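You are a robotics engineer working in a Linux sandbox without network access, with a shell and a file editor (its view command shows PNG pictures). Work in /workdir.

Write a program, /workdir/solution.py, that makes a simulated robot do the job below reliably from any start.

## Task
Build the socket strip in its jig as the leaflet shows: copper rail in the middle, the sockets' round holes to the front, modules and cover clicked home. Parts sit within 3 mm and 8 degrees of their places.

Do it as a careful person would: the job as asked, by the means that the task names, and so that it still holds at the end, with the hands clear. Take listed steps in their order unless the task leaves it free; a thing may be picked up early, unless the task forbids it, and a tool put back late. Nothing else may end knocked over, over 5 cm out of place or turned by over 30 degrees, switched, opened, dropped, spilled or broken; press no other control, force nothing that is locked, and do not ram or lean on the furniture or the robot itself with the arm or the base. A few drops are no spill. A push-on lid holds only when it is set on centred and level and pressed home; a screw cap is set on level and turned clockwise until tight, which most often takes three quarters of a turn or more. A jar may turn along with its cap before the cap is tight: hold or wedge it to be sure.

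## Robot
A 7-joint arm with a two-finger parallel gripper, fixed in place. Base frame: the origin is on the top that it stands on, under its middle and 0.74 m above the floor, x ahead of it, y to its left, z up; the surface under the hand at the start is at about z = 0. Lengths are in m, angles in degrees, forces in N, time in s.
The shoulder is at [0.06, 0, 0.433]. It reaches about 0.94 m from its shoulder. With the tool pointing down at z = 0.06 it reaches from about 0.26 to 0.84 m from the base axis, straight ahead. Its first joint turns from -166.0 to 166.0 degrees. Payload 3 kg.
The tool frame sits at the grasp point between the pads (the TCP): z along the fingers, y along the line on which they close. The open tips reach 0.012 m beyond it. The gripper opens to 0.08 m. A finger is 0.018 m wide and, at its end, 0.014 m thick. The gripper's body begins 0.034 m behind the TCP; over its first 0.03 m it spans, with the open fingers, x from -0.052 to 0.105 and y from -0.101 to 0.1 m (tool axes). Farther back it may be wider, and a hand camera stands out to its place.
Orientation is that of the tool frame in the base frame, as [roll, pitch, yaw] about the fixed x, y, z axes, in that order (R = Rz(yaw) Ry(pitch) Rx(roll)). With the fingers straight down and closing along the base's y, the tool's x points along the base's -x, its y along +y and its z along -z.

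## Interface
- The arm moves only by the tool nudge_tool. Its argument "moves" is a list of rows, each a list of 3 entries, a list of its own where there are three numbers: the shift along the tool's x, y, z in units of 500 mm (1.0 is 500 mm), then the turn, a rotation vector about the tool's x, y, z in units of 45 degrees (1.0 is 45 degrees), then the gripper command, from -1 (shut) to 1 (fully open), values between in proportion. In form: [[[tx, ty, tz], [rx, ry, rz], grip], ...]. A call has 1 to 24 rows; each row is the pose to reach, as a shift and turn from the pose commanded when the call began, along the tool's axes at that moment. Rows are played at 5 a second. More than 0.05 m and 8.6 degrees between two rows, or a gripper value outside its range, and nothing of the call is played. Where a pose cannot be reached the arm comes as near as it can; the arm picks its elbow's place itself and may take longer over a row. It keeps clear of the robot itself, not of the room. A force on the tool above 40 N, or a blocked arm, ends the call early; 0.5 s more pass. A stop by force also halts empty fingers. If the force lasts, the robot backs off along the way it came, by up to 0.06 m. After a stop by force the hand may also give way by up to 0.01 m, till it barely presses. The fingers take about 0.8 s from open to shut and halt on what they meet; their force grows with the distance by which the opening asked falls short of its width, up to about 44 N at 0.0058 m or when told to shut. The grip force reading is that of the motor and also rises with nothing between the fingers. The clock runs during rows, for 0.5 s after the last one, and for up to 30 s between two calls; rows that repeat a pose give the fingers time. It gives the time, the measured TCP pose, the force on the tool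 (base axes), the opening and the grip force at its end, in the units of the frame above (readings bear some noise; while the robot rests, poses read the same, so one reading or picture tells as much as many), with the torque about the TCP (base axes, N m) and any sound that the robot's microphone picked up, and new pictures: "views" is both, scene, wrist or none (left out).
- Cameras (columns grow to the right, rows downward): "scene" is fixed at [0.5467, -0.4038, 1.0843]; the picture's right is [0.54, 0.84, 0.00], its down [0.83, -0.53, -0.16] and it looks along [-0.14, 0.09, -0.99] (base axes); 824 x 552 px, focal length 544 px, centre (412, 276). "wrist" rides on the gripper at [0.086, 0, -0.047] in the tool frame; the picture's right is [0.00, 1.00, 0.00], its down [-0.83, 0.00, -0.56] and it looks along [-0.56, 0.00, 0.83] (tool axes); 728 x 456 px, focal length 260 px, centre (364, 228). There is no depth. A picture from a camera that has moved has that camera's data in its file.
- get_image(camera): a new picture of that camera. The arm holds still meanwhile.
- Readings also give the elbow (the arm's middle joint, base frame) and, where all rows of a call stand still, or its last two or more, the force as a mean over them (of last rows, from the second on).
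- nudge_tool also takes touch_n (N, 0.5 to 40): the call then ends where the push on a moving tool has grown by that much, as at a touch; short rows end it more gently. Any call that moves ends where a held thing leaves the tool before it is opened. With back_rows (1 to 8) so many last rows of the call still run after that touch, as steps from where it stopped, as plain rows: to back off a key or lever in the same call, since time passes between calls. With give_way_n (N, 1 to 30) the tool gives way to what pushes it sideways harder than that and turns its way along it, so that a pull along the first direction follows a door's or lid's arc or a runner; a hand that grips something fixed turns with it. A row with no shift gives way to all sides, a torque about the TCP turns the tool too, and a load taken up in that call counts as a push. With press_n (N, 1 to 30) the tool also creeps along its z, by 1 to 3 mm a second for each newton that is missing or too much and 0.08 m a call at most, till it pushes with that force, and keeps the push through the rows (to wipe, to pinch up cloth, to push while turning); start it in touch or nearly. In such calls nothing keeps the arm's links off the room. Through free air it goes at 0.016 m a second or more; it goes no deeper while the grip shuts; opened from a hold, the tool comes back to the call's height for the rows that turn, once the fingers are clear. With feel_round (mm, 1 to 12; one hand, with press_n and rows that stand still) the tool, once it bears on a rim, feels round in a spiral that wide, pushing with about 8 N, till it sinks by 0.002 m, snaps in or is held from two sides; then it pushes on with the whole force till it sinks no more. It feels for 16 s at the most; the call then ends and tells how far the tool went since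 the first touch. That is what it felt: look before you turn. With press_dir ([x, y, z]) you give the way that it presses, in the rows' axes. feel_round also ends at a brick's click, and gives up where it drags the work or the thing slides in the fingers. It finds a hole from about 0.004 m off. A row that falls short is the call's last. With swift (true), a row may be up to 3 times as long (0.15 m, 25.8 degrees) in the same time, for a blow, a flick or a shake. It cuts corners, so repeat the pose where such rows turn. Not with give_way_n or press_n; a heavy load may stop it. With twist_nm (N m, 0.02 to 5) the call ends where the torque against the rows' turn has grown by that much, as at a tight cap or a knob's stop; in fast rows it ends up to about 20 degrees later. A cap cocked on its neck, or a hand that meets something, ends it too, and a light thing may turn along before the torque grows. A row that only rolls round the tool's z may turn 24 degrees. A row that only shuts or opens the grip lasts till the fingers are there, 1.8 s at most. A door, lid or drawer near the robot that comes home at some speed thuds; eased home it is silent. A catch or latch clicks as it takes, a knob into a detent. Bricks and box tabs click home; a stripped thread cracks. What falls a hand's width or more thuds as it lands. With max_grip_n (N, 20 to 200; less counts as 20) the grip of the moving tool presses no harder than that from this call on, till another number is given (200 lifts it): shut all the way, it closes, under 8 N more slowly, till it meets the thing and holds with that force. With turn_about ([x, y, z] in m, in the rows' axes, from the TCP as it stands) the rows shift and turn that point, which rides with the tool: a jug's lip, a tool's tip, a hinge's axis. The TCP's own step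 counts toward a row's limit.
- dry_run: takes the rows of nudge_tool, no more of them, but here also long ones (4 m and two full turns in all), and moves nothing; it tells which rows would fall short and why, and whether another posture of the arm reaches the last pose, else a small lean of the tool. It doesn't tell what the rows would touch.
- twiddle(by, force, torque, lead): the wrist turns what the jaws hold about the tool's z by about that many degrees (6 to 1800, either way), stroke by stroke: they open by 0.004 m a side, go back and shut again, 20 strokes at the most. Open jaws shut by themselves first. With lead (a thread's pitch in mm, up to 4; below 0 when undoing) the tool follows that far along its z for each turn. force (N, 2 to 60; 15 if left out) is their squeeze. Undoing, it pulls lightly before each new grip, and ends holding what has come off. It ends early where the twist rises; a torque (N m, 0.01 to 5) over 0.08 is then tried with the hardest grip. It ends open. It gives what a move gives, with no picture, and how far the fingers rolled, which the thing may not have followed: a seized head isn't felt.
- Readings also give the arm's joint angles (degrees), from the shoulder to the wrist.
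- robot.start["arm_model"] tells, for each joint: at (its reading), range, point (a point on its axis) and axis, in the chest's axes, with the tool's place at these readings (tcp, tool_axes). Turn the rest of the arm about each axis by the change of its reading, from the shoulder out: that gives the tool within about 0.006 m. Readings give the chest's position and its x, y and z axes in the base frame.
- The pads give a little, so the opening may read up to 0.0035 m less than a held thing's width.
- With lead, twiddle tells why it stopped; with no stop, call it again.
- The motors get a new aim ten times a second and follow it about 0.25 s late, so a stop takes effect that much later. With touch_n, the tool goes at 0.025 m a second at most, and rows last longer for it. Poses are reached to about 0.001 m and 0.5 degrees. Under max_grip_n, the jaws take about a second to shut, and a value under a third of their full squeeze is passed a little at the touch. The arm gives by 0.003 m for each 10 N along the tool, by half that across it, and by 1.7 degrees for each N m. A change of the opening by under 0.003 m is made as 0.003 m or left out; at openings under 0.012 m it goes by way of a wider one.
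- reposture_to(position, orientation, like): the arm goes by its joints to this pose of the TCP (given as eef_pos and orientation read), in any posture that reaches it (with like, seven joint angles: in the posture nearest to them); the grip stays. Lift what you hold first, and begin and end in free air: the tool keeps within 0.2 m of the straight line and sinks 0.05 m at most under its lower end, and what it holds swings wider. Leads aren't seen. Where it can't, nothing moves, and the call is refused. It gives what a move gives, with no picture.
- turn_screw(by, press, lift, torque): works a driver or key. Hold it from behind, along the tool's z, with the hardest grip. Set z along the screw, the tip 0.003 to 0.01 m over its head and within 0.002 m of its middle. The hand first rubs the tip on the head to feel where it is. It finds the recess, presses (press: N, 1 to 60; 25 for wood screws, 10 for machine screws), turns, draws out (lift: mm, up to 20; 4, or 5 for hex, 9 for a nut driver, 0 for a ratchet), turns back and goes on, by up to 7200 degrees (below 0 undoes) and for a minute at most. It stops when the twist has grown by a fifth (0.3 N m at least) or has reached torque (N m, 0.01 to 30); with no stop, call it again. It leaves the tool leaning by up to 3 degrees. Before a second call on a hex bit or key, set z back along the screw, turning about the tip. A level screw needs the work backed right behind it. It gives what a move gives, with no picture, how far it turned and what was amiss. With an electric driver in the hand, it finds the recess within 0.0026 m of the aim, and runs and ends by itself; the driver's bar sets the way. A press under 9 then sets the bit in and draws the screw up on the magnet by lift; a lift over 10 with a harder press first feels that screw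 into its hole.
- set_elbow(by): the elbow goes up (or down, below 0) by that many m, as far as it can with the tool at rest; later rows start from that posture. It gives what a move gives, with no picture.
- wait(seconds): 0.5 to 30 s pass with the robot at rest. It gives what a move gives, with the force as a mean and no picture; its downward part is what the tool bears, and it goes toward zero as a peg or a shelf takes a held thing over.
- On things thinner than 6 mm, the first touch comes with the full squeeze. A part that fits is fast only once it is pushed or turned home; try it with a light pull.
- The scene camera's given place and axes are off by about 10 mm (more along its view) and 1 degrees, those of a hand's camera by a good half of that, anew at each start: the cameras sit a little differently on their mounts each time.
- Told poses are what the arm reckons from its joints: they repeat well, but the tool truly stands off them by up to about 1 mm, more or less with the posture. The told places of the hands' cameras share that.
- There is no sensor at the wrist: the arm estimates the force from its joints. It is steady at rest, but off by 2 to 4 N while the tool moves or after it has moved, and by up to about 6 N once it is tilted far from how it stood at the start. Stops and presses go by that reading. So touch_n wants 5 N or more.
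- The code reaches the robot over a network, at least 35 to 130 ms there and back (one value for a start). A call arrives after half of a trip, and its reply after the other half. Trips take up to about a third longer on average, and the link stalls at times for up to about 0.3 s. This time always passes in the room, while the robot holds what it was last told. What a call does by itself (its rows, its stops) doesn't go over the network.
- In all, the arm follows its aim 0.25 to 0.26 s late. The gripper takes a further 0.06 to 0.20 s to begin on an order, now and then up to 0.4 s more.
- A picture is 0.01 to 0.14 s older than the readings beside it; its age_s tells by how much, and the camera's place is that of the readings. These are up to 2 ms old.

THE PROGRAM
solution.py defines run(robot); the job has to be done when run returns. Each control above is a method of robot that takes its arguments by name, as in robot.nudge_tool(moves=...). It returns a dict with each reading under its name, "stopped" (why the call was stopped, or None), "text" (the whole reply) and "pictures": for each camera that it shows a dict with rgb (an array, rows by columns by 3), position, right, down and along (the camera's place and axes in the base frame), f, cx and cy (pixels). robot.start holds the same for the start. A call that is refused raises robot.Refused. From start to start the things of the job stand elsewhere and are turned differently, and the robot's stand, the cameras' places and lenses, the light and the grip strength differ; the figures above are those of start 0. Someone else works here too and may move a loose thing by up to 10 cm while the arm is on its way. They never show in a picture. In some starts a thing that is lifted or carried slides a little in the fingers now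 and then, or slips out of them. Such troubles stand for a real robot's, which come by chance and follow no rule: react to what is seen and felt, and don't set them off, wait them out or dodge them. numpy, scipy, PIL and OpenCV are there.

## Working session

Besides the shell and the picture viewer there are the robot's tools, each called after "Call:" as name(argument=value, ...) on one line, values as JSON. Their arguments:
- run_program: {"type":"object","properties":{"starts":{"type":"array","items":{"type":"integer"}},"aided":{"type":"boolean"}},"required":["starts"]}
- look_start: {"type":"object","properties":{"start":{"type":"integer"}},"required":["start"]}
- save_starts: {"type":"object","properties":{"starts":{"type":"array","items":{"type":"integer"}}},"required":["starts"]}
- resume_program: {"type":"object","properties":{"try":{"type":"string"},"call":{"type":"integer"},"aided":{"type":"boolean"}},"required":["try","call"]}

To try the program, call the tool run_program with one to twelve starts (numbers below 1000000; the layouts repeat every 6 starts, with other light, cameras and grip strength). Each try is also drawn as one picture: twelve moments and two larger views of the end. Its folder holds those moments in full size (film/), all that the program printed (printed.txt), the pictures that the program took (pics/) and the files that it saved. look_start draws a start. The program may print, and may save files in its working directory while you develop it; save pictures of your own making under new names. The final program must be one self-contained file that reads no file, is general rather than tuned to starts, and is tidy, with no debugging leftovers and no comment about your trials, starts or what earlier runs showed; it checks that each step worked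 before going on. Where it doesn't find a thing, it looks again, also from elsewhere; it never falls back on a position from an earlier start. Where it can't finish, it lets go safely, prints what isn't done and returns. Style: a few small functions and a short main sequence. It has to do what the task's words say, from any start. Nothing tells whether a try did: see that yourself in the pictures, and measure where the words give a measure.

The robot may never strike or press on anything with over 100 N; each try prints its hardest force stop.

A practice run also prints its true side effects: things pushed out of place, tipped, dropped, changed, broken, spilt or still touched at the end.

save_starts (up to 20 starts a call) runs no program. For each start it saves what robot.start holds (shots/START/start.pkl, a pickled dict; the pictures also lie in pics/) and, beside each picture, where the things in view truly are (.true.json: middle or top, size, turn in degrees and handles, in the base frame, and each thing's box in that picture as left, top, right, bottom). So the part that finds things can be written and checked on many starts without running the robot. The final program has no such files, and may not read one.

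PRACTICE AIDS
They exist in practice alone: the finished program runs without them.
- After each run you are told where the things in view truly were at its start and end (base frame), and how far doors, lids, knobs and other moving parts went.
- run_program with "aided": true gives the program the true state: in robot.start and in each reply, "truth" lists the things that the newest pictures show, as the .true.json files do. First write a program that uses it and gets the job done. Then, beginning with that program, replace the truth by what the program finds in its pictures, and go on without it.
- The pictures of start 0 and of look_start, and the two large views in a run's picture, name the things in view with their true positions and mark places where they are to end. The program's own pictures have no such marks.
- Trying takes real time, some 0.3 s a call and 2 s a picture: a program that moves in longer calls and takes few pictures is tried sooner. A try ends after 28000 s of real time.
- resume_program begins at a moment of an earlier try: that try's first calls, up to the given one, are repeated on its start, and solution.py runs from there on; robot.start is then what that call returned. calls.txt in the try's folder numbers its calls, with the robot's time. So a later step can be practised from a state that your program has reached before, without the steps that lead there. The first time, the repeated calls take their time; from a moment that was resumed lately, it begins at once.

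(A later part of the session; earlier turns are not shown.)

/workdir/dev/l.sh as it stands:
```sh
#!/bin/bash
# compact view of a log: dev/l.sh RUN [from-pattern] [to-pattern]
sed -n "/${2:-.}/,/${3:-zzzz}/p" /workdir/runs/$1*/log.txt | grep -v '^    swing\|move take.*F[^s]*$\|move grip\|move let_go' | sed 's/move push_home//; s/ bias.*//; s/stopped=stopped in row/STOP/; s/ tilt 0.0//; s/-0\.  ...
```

Call:
run_program(starts=[21,22,23,24,25,26,27,28,29,30,31,32], aided=true)

```text
start 21: the program ran to its end; ended at 160 s after 85 calls; force stops 0; side effects: none; picture: runs/021_start21/film.png
truly, at the start (base frame, m): bottom shell middle [0.299, -0.324, 0.007], turned 3.0 degrees; brass rail middle [0.45, -0.08, 0.013], turned 0.0 degrees; copper rail middle [0.45, -0.05, 0.013], turned 0.0 degrees; brass rail middle [0.45, -0.11, 0.013], turned 0.0 degrees; cord boot middle [0.753, -0.107, 0.014], turned -20.0 degrees; socket module middle [0.176, -0.239, 0.018], turned -9.0 degrees; socket module middle [0.057, -0.269, 0.018], turned 16.0 degrees; socket module middle [0.25, -0.034, 0.018], turned 13.0 degrees; socket module middle [0.185, -0.089, 0.018], turned 4.0 degrees; switch module middle [0.736, -0.212, 0.019], turned -3.0 degrees; breaker module middle [0.788, -0.229, 0.02], turned -24.0 degrees; charger module middle [0.585, -0.096, 0.018], turned 35.0 degrees; surge module middle [0.659, -0.109, 0.018], turned 14.0 degrees; strip cover middle [0.704, -0.315, 0.016], turned 4.0 degrees
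truly, at the end (base frame, m): bottom shell middle [0.459, -0.2, 0.015], turned 0.0 degrees; brass rail middle [0.45, -0.08, 0.013], turned 0.0 degrees; copper rail middle [0.484, -0.2, 0.019], turned 0.0 degrees; brass rail middle [0.455, -0.133, 0.002], turned 0.0 degrees; cord boot middle [0.753, -0.107, 0.014], turned -20.0 degrees; socket module middle [0.176, -0.239, 0.018], turned -9.0 degrees; socket module middle [0.057, -0.269, 0.018], turned 16.0 degrees; socket module middle [0.25, -0.034, 0.018], turned 13.0 degrees; socket module middle [0.185, -0.089, 0.018], turned 4.0 degrees; switch module middle [0.736, -0.212, 0.019], turned -3.0 degrees; breaker module middle [0.788, -0.229, 0.02], turned -24.0 degrees; charger module middle [0.585, -0.096, 0.018], turned 35.0 degrees; surge module middle [0.659, -0.109, 0.018], turned 14.0 degrees; strip cover middle [0.704, -0.315, 0.016], turned 4.0 degrees; leaflet middle [0.514, 0.086, 0.133], turned 1.0 degrees
!   swing [-25.  30.   0. 144.   0.   6. -25.] off 5.0 z76 t124 F[1.4, 1.0, 0.4] w0.0 g24.5 stopped=the held thing left the tool; the commanded pose is now the measured one
brass: the fingers are empty
Not finished: the brass is lost.

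start 22: the program ran to its end; ended at 548 s after 378 calls; force stops 0; side effects: none; picture: runs/021_start22/film.png
truly, at the start (base frame, m): bottom shell middle [0.27, -0.302, 0.007], turned -7.0 degrees; brass rail middle [0.45, -0.08, 0.013], turned 0.0 degrees; copper rail middle [0.45, -0.05, 0.013], turned 0.0 degrees; brass rail middle [0.45, -0.11, 0.013], turned 0.0 degrees; cord boot middle [0.792, -0.144, 0.014], turned -26.0 degrees; socket module middle [0.188, -0.172, 0.018], turned -6.0 degrees; socket module middle [0.062, -0.205, 0.018], turned 24.0 degrees; socket module middle [0.263, -0.073, 0.018], turned 0.0 degrees; socket module middle [0.192, -0.013, 0.018], turned 29.0 degrees; switch module middle [0.718, -0.191, 0.019], turned 8.0 degrees; breaker module middle [0.719, -0.134, 0.02], turned 15.0 degrees; charger module middle [0.659, -0.081, 0.018], turned -24.0 degrees; surge module middle [0.726, -0.069, 0.018], turned -30.0 degrees; strip cover middle [0.706, -0.313, 0.016], turned 8.0 degrees; leaflet middle [0.494, 0.119, 0.133], turned -16.0 degrees
truly, at the end (base frame, m): bottom shell middle [0.459, -0.199, 0.015], turned 0.0 degrees; cord boot middle [0.284, -0.199, 0.026], turned 0.0 degrees; socket module middle [0.461, -0.199, 0.03], turned 0.0 degrees; socket module middle [0.507, -0.199, 0.03], turned 0.0 degrees; socket module middle [0.415, -0.199, 0.03], turned 0.0 degrees; socket module middle [0.553, -0.199, 0.03], turned 0.0 degrees; switch module middle [0.324, -0.199, 0.031], turned 0.0 degrees; breaker module middle [0.351, -0.199, 0.032], turned 0.0 degrees; charger module middle [0.598, -0.199, 0.03], turned 0.0 degrees; surge module middle [0.374, -0.199, 0.03], turned 0.0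 degrees; strip cover middle [0.45, -0.199, 0.032], turned 0.0 degrees; leaflet middle [0.494, 0.119, 0.133], turned -16.0 degrees

start 23: the program ran to its end; ended at 365 s after 235 calls; force stops 0; side effects: none; picture: runs/021_start23/film.png
truly, at the start (base frame, m): bottom shell middle [0.247, -0.371, 0.007], turned 8.0 degrees; brass rail middle [0.4, -0.13, 0.013], turned 0.0 degrees; copper rail middle [0.4, -0.1, 0.013], turned 0.0 degrees; brass rail middle [0.4, -0.16, 0.013], turned 0.0 degrees; cord boot middle [0.704, -0.178, 0.014], turned 43.0 degrees; socket module middle [0.147, -0.232, 0.018], turned 31.0 degrees; socket module middle [0.01, -0.209, 0.018], turned -38.0 degrees; socket module middle [0.225, -0.058, 0.018], turned 7.0 degrees; socket module middle [0.209, -0.126, 0.018], turned 2.0 degrees; switch module middle [0.654, -0.3, 0.019], turned 3.0 degrees; breaker module middle [0.701, -0.245, 0.02], turned 8.0 degrees; charger module middle [0.619, -0.114, 0.018], turned 13.0 degrees; surge module middle [0.623, -0.198, 0.018], turned -3.0 degrees; strip cover middle [0.633, -0.378, 0.016], turned 5.0 degrees; leaflet middle [0.477, 0.042, 0.133], turned 1.0 degrees
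truly, at the end (base frame, m): bottom shell middle [0.408, -0.25, 0.015], turned 0.0 degrees; brass rail middle [0.433, -0.266, 0.019], turned 0.0 degrees; copper rail middle [0.433, -0.251, 0.019], turned 0.0 degrees; brass rail middle [0.433, -0.236, 0.019], turned 0.0 degrees; cord boot middle [0.704, -0.178, 0.014], turned 43.0 degrees; socket module middle [0.364, -0.25, 0.03], turned 1.0 degrees; socket module middle [0.41, -0.25, 0.03], turned 0.0 degrees; socket module middle [0.225, -0.058, 0.018], turned 7.0 degrees; socket module middle [0.456, -0.25, 0.03], turned 0.0 degrees; switch module middle [0.654, -0.3, 0.019], turned 3.0 degrees; breaker module middle [0.701, -0.245, 0.02], turned 8.0 degrees; charger module middle [0.619, -0.114, 0.018], turned 13.0 degrees; surge module middle [0.623, -0.198, 0.018], turned -3.0 degrees; strip cover middle [0.633, -0.378, 0.016], turned 5.0 degrees; leaflet middle [0.477, 0.042, 0.133], turned 1.0 degrees
!   refused it found no way there; nothing moved
!   swing [ -83.   28.   18.  171.  -71.    3. -182.] off 75.0 z78 t318 F[3.1, -0.7, 0.1] w58.4 g0.0
socket: the arm didn't get there
!   refused it found no way there; nothing moved
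!   swing [ -83.   28.   18.  171.  -71.    3. -182.] off 75.0 z78 t319 F[2.8, -0.5, 0.2] w58.4 g0.0
socket: the arm didn't get there
!   refused it found no way there; nothing moved
!   swing [ -83.   28.   18.  171.  -71.    3. -182.] off 75.0 z78 t323 F[2.8, -0.4, 0.2] w58.4 g0.0
socket: the arm didn't get there
!   refused it found no way there; nothing moved
!   swing [ -83.   28.   18.  171.  -71.    3. -182.] off 75.0 z78 t327 F[2.8, -0.5, 0.2] w58.4 g0.0
socket: the arm didn't get there
!   refused it found no way there; nothing moved
!   swing [ -83.   28.   18.  171.  -71.    3. -182.] off 75.0 z78 t331 F[2.8, -0.4, 0.2] w58.4 g0.0
socket: the arm didn't get there
!   refused it found no way there; nothing moved
!   swing [ -83.   28.   18.  171.  -71.    3. -182.] off 75.0 z78 t335 F[2.8, -0.5, 0.2] w58.4 g0.0
socket: the arm didn't get there
!   refused it found no way there; nothing moved
!   swing [ -83.   28.   18.  171.  -71.    3. -182.] off 75.0 z78 t340 F[2.8, -0.5, 0.1] w58.4 g0.1
socket: the arm didn't get there
!   refused it found no way there; nothing moved
!   swing [ -83.   28.   18.  171.  -71.    3. -182.] off 75.0 z78 t344 F[2.8, -0.5, 0.1] w58.4 g0.1
socket: the arm didn't get there
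!   refused it found no way there; nothing moved
!   swing [ -83.   28.   18.  171.  -71.    3. -182.] off 75.0 z78 t348 F[2.8, -0.5, 0.1] w58.4 g0.1
socket: the arm didn't get there
!   refused it found no way there; nothing moved
!   swing [ -83.   28.   18.  171.  -71.    3. -182.] off 75.0 z78 t352 F[2.8, -0.5, 0.1] w58.4 g0.0
socket: the arm didn't get there
!   refused it found no way there; nothing moved
!   swing [ -83.   28.   18.  171.  -71.    3. -182.] off 75.0 z78 t356 F[2.8, -0.5, 0.1] w58.4 g0.1
socket: the arm didn't get there
!   refused it found no way there; nothing moved
!   swing [ -83.   28.   18.  171.  -71.    3. -182.] off 75.0 z78 t360 F[2.8, -0.4, 0.1] w58.4 g0.2
socket: the arm didn't get there
Not finished: the socket couldn't be put in.

start 24: the program ran to its end; ended at 180 s after 119 calls; force stops 0; side effects: none; picture: runs/021_start24/film.png
truly, at the start (base frame, m): bottom shell middle [0.293, -0.337, 0.007], turned -3.0 degrees; brass rail middle [0.452, -0.079, 0.013], turned 0.0 degrees; copper rail middle [0.45, -0.05, 0.013], turned 0.0 degrees; brass rail middle [0.44, -0.109, 0.013], turned 0.0 degrees; cord boot middle [0.761, -0.023, 0.014], turned 35.0 degrees; socket module middle [0.2, -0.252, 0.018], turned 13.0 degrees; socket module middle [0.05, -0.295, 0.018], turned -15.0 degrees; socket module middle [0.263, -0.102, 0.018], turned -14.0 degrees; socket module middle [0.117, -0.185, 0.018], turned 15.0 degrees; switch module middle [0.701, -0.204, 0.019], turned 0.0 degrees; breaker module middle [0.801, -0.166, 0.02], turned -24.0 degrees; charger module middle [0.561, -0.002, 0.018], turned 4.0 degrees; surge module middle [0.731, -0.147, 0.018], turned -11.0 degrees; strip cover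 middle [0.696, -0.313, 0.016], turned 6.0 degrees; leaflet middle [0.543, 0.142, 0.133], turned 1.0 degrees
truly, at the end (base frame, m): bottom shell middle [0.458, -0.2, 0.015], turned 0.0 degrees; brass rail middle [0.482, -0.188, 0.022], turned -1.0 degrees; copper rail middle [0.483, -0.201, 0.019], turned 0.0 degrees; brass rail middle [0.44, -0.109, 0.013], turned 0.0 degrees; cord boot middle [0.761, -0.023, 0.014], turned 35.0 degrees; socket module middle [0.2, -0.252, 0.018], turned 13.0 degrees; socket module middle [0.05, -0.295, 0.018], turned -15.0 degrees; socket module middle [0.263, -0.102, 0.018], turned -14.0 degrees; socket module middle [0.117, -0.185, 0.018], turned 15.0 degrees; switch module middle [0.701, -0.204, 0.019], turned 0.0 degrees; breaker module middle [0.801, -0.166, 0.02], turned -24.0 degrees; charger module middle [0.561, -0.002, 0.018], turned 4.0 degrees; surge module middle [0.731, -0.147, 0.018], turned -11.0 degrees; strip cover middle [0.696, -0.313, 0.016], turned 6.0 degrees; leaflet middle [0.543, 0.142, 0.133], turned 1.0 degrees
! bed False
Not finished: the brass isn't in its place.

start 25: the program ran to its end; ended at 603 s after 388 calls; force stops 0; side effects: none; picture: runs/021_start25/film.png
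truly, at the start (base frame, m): bottom shell middle [0.3, -0.684, 0.007], turned 91.0 degrees; brass rail middle [0.08, -0.45, 0.013], turned 90.0 degrees; copper rail middle [0.05, -0.45, 0.013], turned 90.0 degrees; brass rail middle [0.11, -0.45, 0.013], turned 90.0 degrees; cord boot middle [0.133, -0.191, 0.014], turned 115.0 degrees; socket module middle [0.179, -0.705, 0.018], turned 91.0 degrees; socket module middle [0.201, -0.776, 0.018], turned 92.0 degrees; socket module middle [0.044, -0.643, 0.018], turned 67.0 degrees; socket module middle [0.112, -0.792, 0.018], turned 72.0 degrees; switch module middle [0.212, -0.14, 0.019], turned 114.0 degrees; breaker module middle [0.278, -0.236, 0.02], turned 60.0 degrees; charger module middle [-0.004, -0.37, 0.018], turned 107.0 degrees; surge module middle [0.03, -0.22, 0.018], turned 95.0 degrees; strip cover middle [0.343, -0.267, 0.016], turned 90.0 degrees; leaflet middle [-0.159, -0.505, 0.133], turned 87.0 degrees
truly, at the end (base frame, m): bottom shell middle [0.2, -0.442, 0.015], turned 90.0 degrees; cord boot middle [0.2, -0.616, 0.026], turned 90.0 degrees; socket module middle [0.2, -0.394, 0.03], turned 90.0 degrees; socket module middle [0.2, -0.44, 0.03], turned 90.0 degrees; socket module middle [0.201, -0.348, 0.03], turned 90.0 degrees; socket module middle [0.2, -0.486, 0.03], turned 90.0 degrees; switch module middle [0.2, -0.577, 0.031], turned 90.0 degrees; breaker module middle [0.2, -0.55, 0.032], turned 90.0 degrees; charger module middle [0.201, -0.303, 0.03], turned 89.0 degrees; surge module middle [0.2, -0.527, 0.03], turned 90.0 degrees; strip cover middle [0.2, -0.45, 0.032], turned 90.0 degrees; leaflet middle [-0.159, -0.505, 0.133], turned 87.0 degrees
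socket: it didn't go in

start 26: the program ran to its end; ended at 560 s after 371 calls; force stops 0; side effects: none; picture: runs/021_start26/film.png
truly, at the start (base frame, m): bottom shell middle [0.176, -0.364, 0.007], turned 2.0 degrees; brass rail middle [0.4, -0.13, 0.013], turned 0.0 degrees; copper rail middle [0.4, -0.1, 0.013], turned 0.0 degrees; brass rail middle [0.4, -0.16, 0.013], turned 0.0 degrees; cord boot middle [0.754, -0.121, 0.014], turned -6.0 degrees; socket module middle [0.13, -0.247, 0.018], turned -6.0 degrees; socket module middle [0.04, -0.205, 0.018], turned 8.0 degrees; socket module middle [0.256, -0.1, 0.018], turned 31.0 degrees; socket module middle [0.145, -0.152, 0.018], turned -6.0 degrees; switch module middle [0.684, -0.141, 0.019], turned 24.0 degrees; breaker module middle [0.759, -0.294, 0.02], turned 18.0 degrees; charger module middle [0.543, -0.143, 0.018], turned -8.0 degrees; surge module middle [0.658, -0.206, 0.018], turned -10.0 degrees; strip cover middle [0.609, -0.356, 0.016], turned 0.0 degrees
truly, at the end (base frame, m): bottom shell middle [0.409, -0.25, 0.015], turned 0.0 degrees; cord boot middle [0.234, -0.25, 0.026], turned -1.0 degrees; socket module middle [0.365, -0.25, 0.03], turned 0.0 degrees; socket module middle [0.457, -0.25, 0.03], turned 0.0 degrees; socket module middle [0.411, -0.25, 0.03], turned 0.0 degrees; socket module middle [0.503, -0.25, 0.03], turned 0.0 degrees; switch module middle [0.274, -0.25, 0.031], turned 0.0 degrees; breaker module middle [0.301, -0.25, 0.032], turned 0.0 degrees; charger module middle [0.548, -0.25, 0.03], turned 0.0 degrees; surge module middle [0.324, -0.25, 0.03], turned 0.0 degrees; strip cover middle [0.4, -0.25, 0.032], turned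 0.0 degrees; leaflet middle [0.421, 0.053, 0.133], turned 1.0 degrees

start 27: the program ran to its end; ended at 538 s after 369 calls; force stops 0; side effects: none; picture: runs/021_start27/film.png
truly, at the start (base frame, m): bottom shell middle [0.299, -0.324, 0.007], turned 3.0 degrees; brass rail middle [0.45, -0.08, 0.013], turned 0.0 degrees; copper rail middle [0.45, -0.05, 0.013], turned 0.0 degrees; brass rail middle [0.45, -0.11, 0.013], turned 0.0 degrees; cord boot middle [0.753, -0.107, 0.014], turned -20.0 degrees; socket module middle [0.176, -0.239, 0.018], turned -9.0 degrees; socket module middle [0.057, -0.269, 0.018], turned 16.0 degrees; socket module middle [0.25, -0.034, 0.018], turned 13.0 degrees; socket module middle [0.185, -0.089, 0.018], turned 4.0 degrees; switch module middle [0.736, -0.212, 0.019], turned -3.0 degrees; breaker module middle [0.788, -0.229, 0.02], turned -24.0 degrees; charger module middle [0.585, -0.096, 0.018], turned 35.0 degrees; surge module middle [0.659, -0.109, 0.018], turned 14.0 degrees; strip cover middle [0.704, -0.315, 0.016], turned 4.0 degrees
truly, at the end (base frame, m): bottom shell middle [0.459, -0.199, 0.015], turned 0.0 degrees; cord boot middle [0.284, -0.2, 0.026], turned 0.0 degrees; socket module middle [0.507, -0.199, 0.03], turned 0.0 degrees; socket module middle [0.415, -0.199, 0.03], turned 0.0 degrees; socket module middle [0.461, -0.199, 0.03], turned 0.0 degrees; socket module middle [0.553, -0.199, 0.03], turned 0.0 degrees; switch module middle [0.324, -0.199, 0.031], turned 0.0 degrees; breaker module middle [0.351, -0.199, 0.032], turned 0.0 degrees; charger module middle [0.598, -0.199, 0.03], turned 0.0 degrees; surge module middle [0.374, -0.199, 0.03], turned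 -1.0 degrees; strip cover middle [0.45, -0.199, 0.032], turned 0.0 degrees; leaflet middle [0.514, 0.086, 0.133], turned 1.0 degrees

start 28: the program ran to its end; ended at 560 s after 374 calls; force stops 0; side effects: none; picture: runs/021_start28/film.png
truly, at the start (base frame, m): bottom shell middle [0.27, -0.302, 0.007], turned -7.0 degrees; brass rail middle [0.45, -0.08, 0.013], turned 0.0 degrees; copper rail middle [0.45, -0.05, 0.013], turned 0.0 degrees; brass rail middle [0.45, -0.11, 0.013], turned 0.0 degrees; cord boot middle [0.792, -0.144, 0.014], turned -26.0 degrees; socket module middle [0.188, -0.172, 0.018], turned -6.0 degrees; socket module middle [0.062, -0.205, 0.018], turned 24.0 degrees; socket module middle [0.263, -0.073, 0.018], turned 0.0 degrees; socket module middle [0.192, -0.013, 0.018], turned 29.0 degrees; switch module middle [0.718, -0.191, 0.019], turned 8.0 degrees; breaker module middle [0.719, -0.134, 0.02], turned 15.0 degrees; charger module middle [0.659, -0.081, 0.018], turned -24.0 degrees; surge module middle [0.726, -0.069, 0.018], turned -30.0 degrees; strip cover middle [0.706, -0.313, 0.016], turned 8.0 degrees
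truly, at the end (base frame, m): bottom shell middle [0.459, -0.2, 0.015], turned 0.0 degrees; cord boot middle [0.285, -0.2, 0.026], turned 0.0 degrees; socket module middle [0.461, -0.2, 0.03], turned 0.0 degrees; socket module middle [0.508, -0.2, 0.03], turned 0.0 degrees; socket module middle [0.415, -0.2, 0.03], turned 0.0 degrees; socket module middle [0.553, -0.2, 0.03], turned 0.0 degrees; switch module middle [0.324, -0.2, 0.031], turned 0.0 degrees; breaker module middle [0.351, -0.2, 0.032], turned 0.0 degrees; charger module middle [0.598, -0.2, 0.03], turned 0.0 degrees; surge module middle [0.374, -0.2, 0.03], turned 0.0 degrees; strip cover middle [0.451, -0.2, 0.032], turned 0.0 degrees; leaflet middle [0.494, 0.119, 0.133], turned -16.0 degrees

start 29: the program ran to its end; ended at 371 s after 234 calls; force stops 0; side effects: none; picture: runs/021_start29/film.png
truly, at the start (base frame, m): bottom shell middle [0.247, -0.371, 0.007], turned 8.0 degrees; brass rail middle [0.4, -0.13, 0.013], turned 0.0 degrees; copper rail middle [0.4, -0.1, 0.013], turned 0.0 degrees; brass rail middle [0.4, -0.16, 0.013], turned 0.0 degrees; cord boot middle [0.704, -0.178, 0.014], turned 43.0 degrees; socket module middle [0.147, -0.232, 0.018], turned 31.0 degrees; socket module middle [0.01, -0.209, 0.018], turned -38.0 degrees; socket module middle [0.225, -0.058, 0.018], turned 7.0 degrees; socket module middle [0.209, -0.126, 0.018], turned 2.0 degrees; switch module middle [0.654, -0.3, 0.019], turned 3.0 degrees; breaker module middle [0.701, -0.245, 0.02], turned 8.0 degrees; charger module middle [0.619, -0.114, 0.018], turned 13.0 degrees; surge module middle [0.623, -0.198, 0.018], turned -3.0 degrees; strip cover middle [0.633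, -0.378, 0.016], turned 5.0 degrees; leaflet middle [0.477, 0.042, 0.133], turned 1.0 degrees
truly, at the end (base frame, m): bottom shell middle [0.408, -0.25, 0.015], turned 0.0 degrees; brass rail middle [0.433, -0.265, 0.019], turned 0.0 degrees; copper rail middle [0.433, -0.25, 0.019], turned 0.0 degrees; brass rail middle [0.433, -0.235, 0.019], turned 0.0 degrees; cord boot middle [0.704, -0.178, 0.014], turned 43.0 degrees; socket module middle [0.365, -0.25, 0.031], turned 0.0 degrees; socket module middle [0.41, -0.25, 0.031], turned 0.0 degrees; socket module middle [0.225, -0.058, 0.018], turned 7.0 degrees; socket module middle [0.456, -0.25, 0.03], turned 0.0 degrees; switch module middle [0.654, -0.3, 0.019], turned 3.0 degrees; breaker module middle [0.701, -0.245, 0.02], turned 8.0 degrees; charger module middle [0.619, -0.114, 0.018], turned 13.0 degrees; surge module middle [0.623, -0.198, 0.018], turned -3.0 degrees; strip cover middle [0.633, -0.378, 0.016], turned 5.0 degrees; leaflet middle [0.477, 0.042, 0.133], turned 1.0 degrees
!   refused it found no way there; nothing moved
!   swing [ -63.   32.    4.  170.  -59.   -7. -189.] off 21.0 z92 t326 F[0.9, -0.1, 1.3] w58.3 g0.1
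socket: the arm didn't get there
!   refused it found no way there; nothing moved
!   swing [ -63.   32.    4.  170.  -59.   -7. -189.] off 21.0 z92 t327 F[0.9, -0.2, 1.4] w58.3 g0.0
socket: the arm didn't get there
!   refused it found no way there; nothing moved
!   swing [ -63.   32.    4.  170.  -59.   -7. -189.] off 21.0 z92 t331 F[0.9, -0.1, 1.4] w58.3 g0.1
socket: the arm didn't get there
!   refused it found no way there; nothing moved
!   swing [ -63.   32.    4.  170.  -59.   -7. -189.] off 21.0 z92 t335 F[0.7, -0.2, 1.3] w58.3 g0.2
socket: the arm didn't get there
!   refused it found no way there; nothing moved
!   swing [ -63.   32.    4.  170.  -59.   -7. -189.] off 21.0 z92 t339 F[1.1, -0.2, 1.5] w58.3 g0.1
socket: the arm didn't get there
!   refused it found no way there; nothing moved
!   swing [ -63.   32.    4.  170.  -59.   -7. -189.] off 21.0 z92 t343 F[0.9, -0.3, 1.3] w58.3 g0.1
socket: the arm didn't get there
!   refused it found no way there; nothing moved
!   swing [ -63.   32.    4.  170.  -59.   -7. -189.] off 21.0 z92 t347 F[1.0, -0.2, 1.4] w58.3 g0.2
socket: the arm didn't get there
!   refused it found no way there; nothing moved
!   swing [ -63.   32.    4.  170.  -59.   -7. -189.] off 21.0 z92 t351 F[1.0, -0.2, 1.5] w58.3 g0.1
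socket: the arm didn't get there
!   refused it found no way there; nothing moved
!   swing [ -63.   32.    4.  170.  -59.   -7. -189.] off 21.0 z92 t355 F[0.9, -0.1, 1.5] w58.3 g0.0
socket: the arm didn't get there
!   refused it found no way there; nothing moved
!   swing [ -63.   32.    4.  170.  -59.   -7. -189.] off 21.0 z92 t359 F[1.0, -0.3, 1.3] w58.3 g0.1
socket: the arm didn't get there
!   refused it found no way there; nothing moved
!   swing [ -63.   32.    4.  170.  -59.   -7. -189.] off 21.0 z92 t363 F[1.1, -0.1, 1.5] w58.3 g0.1
socket: the arm didn't get there
!   refused it found no way there; nothing moved
!   swing [ -63.   32.    4.  170.  -59.   -7. -189.] off 21.0 z92 t367 F[1.0, -0.2, 1.5] w58.3 g0.1
socket: the arm didn't get there
Not finished: the socket couldn't be put in.

start 30: the program ran to its end; ended at 493 s after 54 calls; force stops 0; side effects: none; picture: runs/021_start30/film.png
truly, at the start (base frame, m): bottom shell middle [0.293, -0.337, 0.007], turned -3.0 degrees; brass rail middle [0.452, -0.079, 0.013], turned 0.0 degrees; copper rail middle [0.45, -0.05, 0.013], turned 0.0 degrees; brass rail middle [0.44, -0.109, 0.013], turned 0.0 degrees; cord boot middle [0.761, -0.023, 0.014], turned 35.0 degrees; socket module middle [0.2, -0.252, 0.018], turned 13.0 degrees; socket module middle [0.05, -0.295, 0.018], turned -15.0 degrees; socket module middle [0.263, -0.102, 0.018], turned -14.0 degrees; socket module middle [0.117, -0.185, 0.018], turned 15.0 degrees; switch module middle [0.701, -0.204, 0.019], turned 0.0 degrees; breaker module middle [0.801, -0.166, 0.02], turned -24.0 degrees; charger module middle [0.561, -0.002, 0.018], turned 4.0 degrees; surge module middle [0.731, -0.147, 0.018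], turned -11.0 degrees; strip cover middle [0.696, -0.313, 0.016], turned 6.0 degrees
truly, at the end (base frame, m): bottom shell middle [0.293, -0.337, 0.007], turned -3.0 degrees; brass rail middle [0.452, -0.079, 0.013], turned 0.0 degrees; copper rail middle [0.45, -0.05, 0.013], turned 0.0 degrees; brass rail middle [0.44, -0.109, 0.013], turned 0.0 degrees; cord boot middle [0.761, -0.023, 0.014], turned 35.0 degrees; socket module middle [0.2, -0.252, 0.018], turned 13.0 degrees; socket module middle [0.05, -0.295, 0.018], turned -15.0 degrees; socket module middle [0.263, -0.102, 0.018], turned -14.0 degrees; socket module middle [0.117, -0.185, 0.018], turned 15.0 degrees; switch module middle [0.701, -0.204, 0.019], turned 0.0 degrees; breaker module middle [0.801, -0.166, 0.02], turned -24.0 degrees; charger module middle [0.561, -0.002, 0.018], turned 4.0 degrees; surge module middle [0.731, -0.147, 0.018], turned -11.0 degrees; strip cover middle [0.696, -0.313, 0.016], turned 6.0 degrees; leaflet middle [0.543, 0.142, 0.133], turned 1.0 degrees
Not finished: the rack wasn't found.

start 31: the program ran to its end; ended at 573 s after 380 calls; force stops 0; side effects: none; picture: runs/021_start31/film.png
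truly, at the start (base frame, m): bottom shell middle [0.3, -0.684, 0.007], turned 91.0 degrees; brass rail middle [0.08, -0.45, 0.013], turned 90.0 degrees; copper rail middle [0.05, -0.45, 0.013], turned 90.0 degrees; brass rail middle [0.11, -0.45, 0.013], turned 90.0 degrees; cord boot middle [0.133, -0.191, 0.014], turned 115.0 degrees; socket module middle [0.179, -0.705, 0.018], turned 91.0 degrees; socket module middle [0.201, -0.776, 0.018], turned 92.0 degrees; socket module middle [0.044, -0.643, 0.018], turned 67.0 degrees; socket module middle [0.112, -0.792, 0.018], turned 72.0 degrees; switch module middle [0.212, -0.14, 0.019], turned 114.0 degrees; breaker module middle [0.278, -0.236, 0.02], turned 60.0 degrees; charger module middle [-0.004, -0.37, 0.018], turned 107.0 degrees; surge module middle [0.03, -0.22, 0.018], turned 95.0 degrees; strip cover middle [0.343, -0.267, 0.016], turned 90.0 degrees
truly, at the end (base frame, m): bottom shell middle [0.2, -0.442, 0.015], turned 90.0 degrees; cord boot middle [0.2, -0.616, 0.026], turned 90.0 degrees; socket module middle [0.2, -0.394, 0.03], turned 90.0 degrees; socket module middle [0.2, -0.44, 0.03], turned 90.0 degrees; socket module middle [0.2, -0.348, 0.03], turned 90.0 degrees; socket module middle [0.2, -0.486, 0.03], turned 90.0 degrees; switch module middle [0.2, -0.577, 0.031], turned 90.0 degrees; breaker module middle [0.2, -0.55, 0.032], turned 90.0 degrees; charger module middle [0.201, -0.303, 0.03], turned 90.0 degrees; surge module middle [0.2, -0.527, 0.03], turned 90.0 degrees; strip cover middle [0.2, -0.45, 0.032], turned 90.0 degrees; leaflet middle [-0.159, -0.505, 0.133], turned 87.0 degrees

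start 32: the program ran to its end; ended at 542 s after 384 calls; force stops 0; side effects: none; picture: runs/021_start32/film.png
truly, at the start (base frame, m): bottom shell middle [0.176, -0.364, 0.007], turned 2.0 degrees; brass rail middle [0.4, -0.13, 0.013], turned 0.0 degrees; copper rail middle [0.4, -0.1, 0.013], turned 0.0 degrees; brass rail middle [0.4, -0.16, 0.013], turned 0.0 degrees; cord boot middle [0.754, -0.121, 0.014], turned -6.0 degrees; socket module middle [0.13, -0.247, 0.018], turned -6.0 degrees; socket module middle [0.04, -0.205, 0.018], turned 8.0 degrees; socket module middle [0.256, -0.1, 0.018], turned 31.0 degrees; socket module middle [0.145, -0.152, 0.018], turned -6.0 degrees; switch module middle [0.684, -0.141, 0.019], turned 24.0 degrees; breaker module middle [0.759, -0.294, 0.02], turned 18.0 degrees; charger module middle [0.543, -0.143, 0.018], turned -8.0 degrees; surge module middle [0.658, -0.206, 0.018], turned -10.0 degrees; strip cover middle [0.609, -0.356, 0.016], turned 0.0 degrees; leaflet middle [0.421, 0.053, 0.133], turned 1.0 degrees
truly, at the end (base frame, m): bottom shell middle [0.409, -0.25, 0.015], turned 0.0 degrees; cord boot middle [0.234, -0.25, 0.026], turned 0.0 degrees; socket module middle [0.365, -0.25, 0.03], turned 0.0 degrees; socket module middle [0.458, -0.25, 0.03], turned 0.0 degrees; socket module middle [0.412, -0.25, 0.03], turned 0.0 degrees; socket module middle [0.504, -0.25, 0.03], turned 0.0 degrees; switch module middle [0.274, -0.25, 0.031], turned 0.0 degrees; breaker module middle [0.301, -0.25, 0.032], turned 0.0 degrees; charger module middle [0.548, -0.25, 0.03], turned 0.0 degrees; surge module middle [0.324, -0.25, 0.03], turned 0.0 degrees; strip cover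 middle [0.401, -0.25, 0.032], turned 0.0 degrees; leaflet middle [0.421, 0.053, 0.133], turned 1.0 degrees
!   swing [-36.  33.   0. 146.   0.   2. -36.] off 37.0 z60 t75 F[0.1, 1.1, 0.9] w42.1 g0.1 stopped=the held thing left the tool; the commanded pose is now the measured one
shell: the fingers are empty
```

```bash
cd /workdir; dev/l.sh 021_start30 | head -40; dev/l.sh 021_start24 '== brass' 
```

```text
 move overviews [-0.2 0.5 -0.1 0.1 0. 0. ] t1 F[2.2, -0.8, -2.3] w11.8 g0.1
 look v1
 look v2
 find jig [0.69] (452.9,-199.7,8.0) yaw -0.0 1s
 find jig [0.69] (447.0,-195.8,8.0) yaw -0.1 1s
 mount2 [-2.49, 0.1, 0.98, 0.02, -0.1, -0.0] share 0.7 (450.0,-197.8,8.0) yaw -0.1
 find leaflet [0.94] (543.7,47.1,5.3) yaw 0.4 tilt 60.0 1s
 look v3
 mount3 [-3.24, 1.34, 1.75, 0.15, -0.03, -0.36] share 0.71 (449.8,-197.8,8.0) yaw 0.3
 look v4
 mount4 [-2.98, 1.44, 2.27, 0.16, -0.07, 0.07] share 0.7 (449.9,-197.9,8.0) yaw -0.1
 look v5
 mount5 [-2.8, 1.5, 2.24, 0.17, -0.1, 0.05] share 0.7 (449.9,-197.9,8.0) yaw -0.1
 look v6
 mount6 [-2.59, 1.46, 2.19, 0.16, -0.11, 0.01] share 0.7 (449.8,-197.9,8.0) yaw -0.1
 look v7
 mount7 [-2.51, 1.56, 2.24, 0.17, -0.12, 0.02] share 0.69 (449.8,-197.8,8.0) yaw -0.1
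 look v8
 mount8 [-2.77, 1.36, 1.96, 0.16, -0.1, -0.01] share 0.67 (449.9,-198.1,8.0) yaw -0.0
 mount8 [-2.77, 1.36, 1.96, 0.16, -0.1, -0.01] share 0.67 (449.9,-198.1,8.0) yaw -0.0
 look v9
 look v10
 look v11
 NOFIND rack [0.47, 0.47, 0.21, 0.22, 0.47, 0.26, 0.12, 0.17, 0.39, 0.19, 0.19] (449.9,-198.1,8.0) yaw -0.0 77s
 look v12
 NOFIND rack [0.46, 0.48, 0.48, 0.21, 0.21, 0.48, 0.26, 0.12, 0.15, 0.38, 0.18, 0.19] (449.9,-198.1,8.0) yaw -0.0 162s
 look v13
 NOFIND rack [0.46, 0.45, 0.46, 0.46, 0.21, 0.2, 0.46, 0.26, 0.12, 0.15, 0.37, 0.18, 0.19] (449.9,-198.1,8.0) yaw -0.0 97s
 look v14
 NOFIND rack [0.25, 0.46, 0.45, 0.46, 0.46, 0.22, 0.2, 0.46, 0.26, 0.12, 0.15, 0.38, 0.17, 0.19] (449.9,-198.1,8.0) yaw -0.0 
 look v15
 NOFIND rack [0.31, 0.25, 0.46, 0.46, 0.46, 0.46, 0.21, 0.2, 0.46, 0.25, 0.12, 0.15, 0.38, 0.17, 0.19] (449.9,-198.1,8.0) yaw
 look v16
 NOFIND rack [0.21, 0.31, 0.24, 0.46, 0.46, 0.46, 0.46, 0.22, 0.2, 0.46, 0.24, 0.12, 0.15, 0.37, 0.17, 0.18] (449.9,-198.1,8.
 look v17
 NOFIND rack [0.21, 0.2, 0.31, 0.23, 0.46, 0.46, 0.46, 0.46, 0.21, 0.2, 0.46, 0.23, 0.12, 0.15, 0.38, 0.17, 0.18] (449.9,-198
 look v18
 NOFIND rack [0.46, 0.21, 0.2, 0.31, 0.23, 0.46, 0.46, 0.46, 0.46, 0.21, 0.2, 0.46, 0.23, 0.12, 0.15, 0.37, 0.17, 0.18] (449.
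 look v19
 NOFIND rack [0.31, 0.47, 0.21, 0.2, 0.31, 0.23, 0.47, 0.47, 0.47, 0.47, 0.21, 0.2, 0.47, 0.23, 0.12, 0.15, 0.38, 0.17, 0.18]
== brass real 454s
 plan brass (451.9,-80.4,6.0) yaw 0.1 (180, 0, 0, -28) 0s
 look v18
 look v19
 end -0.2
 load [-0.5 0.1 0. -0.1 0. 0.1] [(0.55, [-0.3, 0.1, 0.0, -0.1, 0.0, 0.1]), (0.56, [-0.1, 0.2, -1.4, -0.1, 2.4, 0.2])]
 base [ 0.1 0.1 0. 0 0. 0 ] 0.71
 move insert [ 0.3 -1.3 0.1 -0.2 -0.1 0.2] t128 F[-1.5, -0.8, -1.0] w3.2 g39.5
 move insert [ 0. -1.1 -0.7 -0.2 -0.3 0.2] t130 F[-0.7, -0.3, 0.7] w3.2 g40.0
 move bed_rail [ 0.7 -0.5 0.2 -0.3 0.1 0.3] t134 F[-2.2, 0.5, 0.5] w0.0 g28.8
 move bed_rail [-0.5 -1.5 -7. -0.2 -0.5 0.4] t136 F[-7.0, 1.9, 19.1] w0.0 g29.1
 move bed_rail [ 0.9 -1. 0.5 -0.3 -0.1 0.3] t137 F[-1.3, 0.4, 0.1] w0.0 g29.1
 move bed_rail [ 0.4 -0.6 0.6 -0.3 -0.3 0.3] t138 F[-0.9, -0.1, -1.3] w0.0 g29.1
 move bed_rail [ 0.3 -1.1 -3.4 -0.3 -0.3 0.3] t139 F[-3.9, 1.0, 9.2] w0.0 g29.5
 move bed_rail [ 0.6 -0.9 0 -0.3 -0.1 0.3] t140 F[-0.7, -0.4, -2.4] w0.0 g29.1
 move bed_rail [ 0.4 -0.6 0.1 -0.3 0 0.3] t141 F[-2.8, -0.1, 0.0] w0.0 g28.9
 move bed_rail [ 0.3 -1.3 -3.6 -0.2 -0.3 0.3] t142 F[-5.4, 1.0, 10.4] w0.0 g29.6
 move bed_rail [-2.7 -1.5 -3.4 -0.2 -0.7 0.2] t144 F[1.7, 0.6, 8.8] w0.0 g29.0
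 move bed_rail [ 1.1 -0.4 0.4 -0.3 -0.1 0.3] t144 F[-2.0, -0.7, -1.5] w0.0 g29.0
 move bed_rail [ 0.7 -0.7 -0.1 -0.3 0.1 0.3] t145 F[-2.0, 0.5, -0.3] w0.0 g29.1
 move bed_rail [-0.5 -0.9 -7. -0.2 -0.5 0.3] t147 F[-6.9, 2.5, 18.2] w0.0 g29.3
 move bed_rail [ 0.6 -0.9 0.3 -0.3 -0.1 0.3] t148 F[-0.7, -0.3, -1.4] w0.0 g29.6
 move bed_rail [ 1.1 -0.6 -0.5 -0.3 -0.3 0.3] t149 F[-1.2, -0.8, -1.7] w0.0 g29.5
 move bed_rail [ 0. -1.2 -3.2 -0.3 -0.3 0.3] t150 F[-4.6, 0.7, 9.7] w0.0 g29.5
 move bed_rail [ 1.4 -0.6 0.6 -0.3 -0.1 0.3] t151 F[-1.4, 0.2, -1.0] w0.0 g29.0
 move bed_rail [-0.3 -0.8 0 -0.3 0 0.3] t152 F[-2.7, -0.3, -0.2] w0.0 g29.1
 move bed_rail [ 0.2 -1.1 -3.4 -0.2 -0.3 0.3] t153 F[-5.4, 0.9, 12.3] w0.0 g28.9
 move bed_rail [-2.9 -1.1 -3.5 -0.2 -0.7 0.2] t154 F[2.7, 0.8, 9.4] w0.0 g28.7
 move bed_rail [ 0.9 -0.5 0.7 -0.3 -0.1 0.3] t155 F[-1.5, 0.3, -0.3] w0.0 g29.1
 move bed_rail [ 0.3 -0.7 0.1 -0.3 0.1 0.3] t156 F[-1.7, -0.7, 0.4] w0.0 g29.7
 move bed_rail [-0.4 -1.4 -7.1 -0.2 -0.5 0.3] t158 F[-5.8, 1.7, 17.6] w0.0 g28.8
 move bed_rail [ 0.5 -1.2 0.1 -0.3 -0.1 0.3] t159 F[-0.9, -0.5, -1.6] w0.0 g29.4
 move bed_rail [ 0.7 -0.8 0.3 -0.3 -0.2 0.3] t160 F[-0.2, 0.4, 0.0] w0.0 g29.6
 move bed_rail [ 0. -1.3 -3.3 -0.2 -0.3 0.3] t161 F[-2.4, -0.2, 8.2] w0.0 g29.2
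 move bed_rail [ 1. -0.9 0.2 -0.3 -0.1 0.3] t162 F[-1.4, -1.0, -1.5] w0.0 g29.3
 move bed_rail [ 0.5 -0.8 -0.1 -0.3 0 0.3] t163 F[-2.9, -0.6, -0.4] w0.0 g28.9
 move bed_rail [ 0.6 -0.9 -3.6 -0.2 -0.3 0.3] t164 F[-5.1, 0.6, 12.0] w0.0 g28.7
 move bed_rail [-3.6 -1.4 -3.3 -0.2 -0.7 0.2] t165 F[4.2, 0.7, 8.7] w0.0 g29.4
 move bed_rail [ 1.2 -1.1 0.3 -0.3 -0.1 0.3] t166 F[-1.4, -0.2, -1.5] w0.0 g29.2
 move bed_rail [-0.2 -1. 0.7 -0.3 0 0.3] t167 F[-1.9, -0.7, 1.1] w0.0 g29.7
 move bed_rail [-0.4 -1.3 -7. -0.2 -0.5 0.3] t169 F[-5.8, 1.8, 18.7] w0.0 g28.8
 move bed_rail [ 0.6 -1. 0.5 -0.3 -0.1 0.3] t170 F[-0.7, -0.8, 0.3] w0.0 g28.7
 move bed_rail [ 0.9 -0.6 -0.2 -0.3 -0.3 0.3] t171 F[-1.0, -0.7, 0.2] w0.0 g28.8
 move bed_rail [ 0.2 -1.2 -3.3 -0.2 -0.3 0.3] t172 F[-5.5, 1.3, 13.8] w0.0 g29.0
 move bed_rail [ 1.2 -0.6 -0.1 -0.3 -0.1 0.3] t173 F[-1.0, -0.2, -0.3] w0.0 g29.0
 move bed_rail [ 0.5 -1.3 -0.2 -0.3 0 0.3] t174 F[-2.8, 0.3, -0.2] w0.0 g29.2
 move bed_rail [ 0.5 -1.5 -3.6 -0.2 -0.3 0.3] t175 F[-5.7, 1.5, 12.5] w0.0 g29.1
 move bed_rail [-3.3 -1.4 -3.5 -0.1 -0.7 0.2] t176 F[4.2, 0.7, 8.4] w0.0 g29.0
 move bed_rail [ 0.7 -0.9 0. -0.3 -0.1 0.3] t177 F[-2.3, 0.3, -0.9] w0.0 g28.9
 move bed_rail [ 0.6 -0.7 0.5 -0.3 -0.2 0.3] t178 F[-1.1, -1.7, -0.4] w0.0 g29.3
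! bed False
Not finished: the brass isn't in its place.
 move run [ 1.2 -0.9 0.1 -0.3 -0.2 0.3] t180 F[-0.3, -1.8, -0.5] w0.0 g29.3
```

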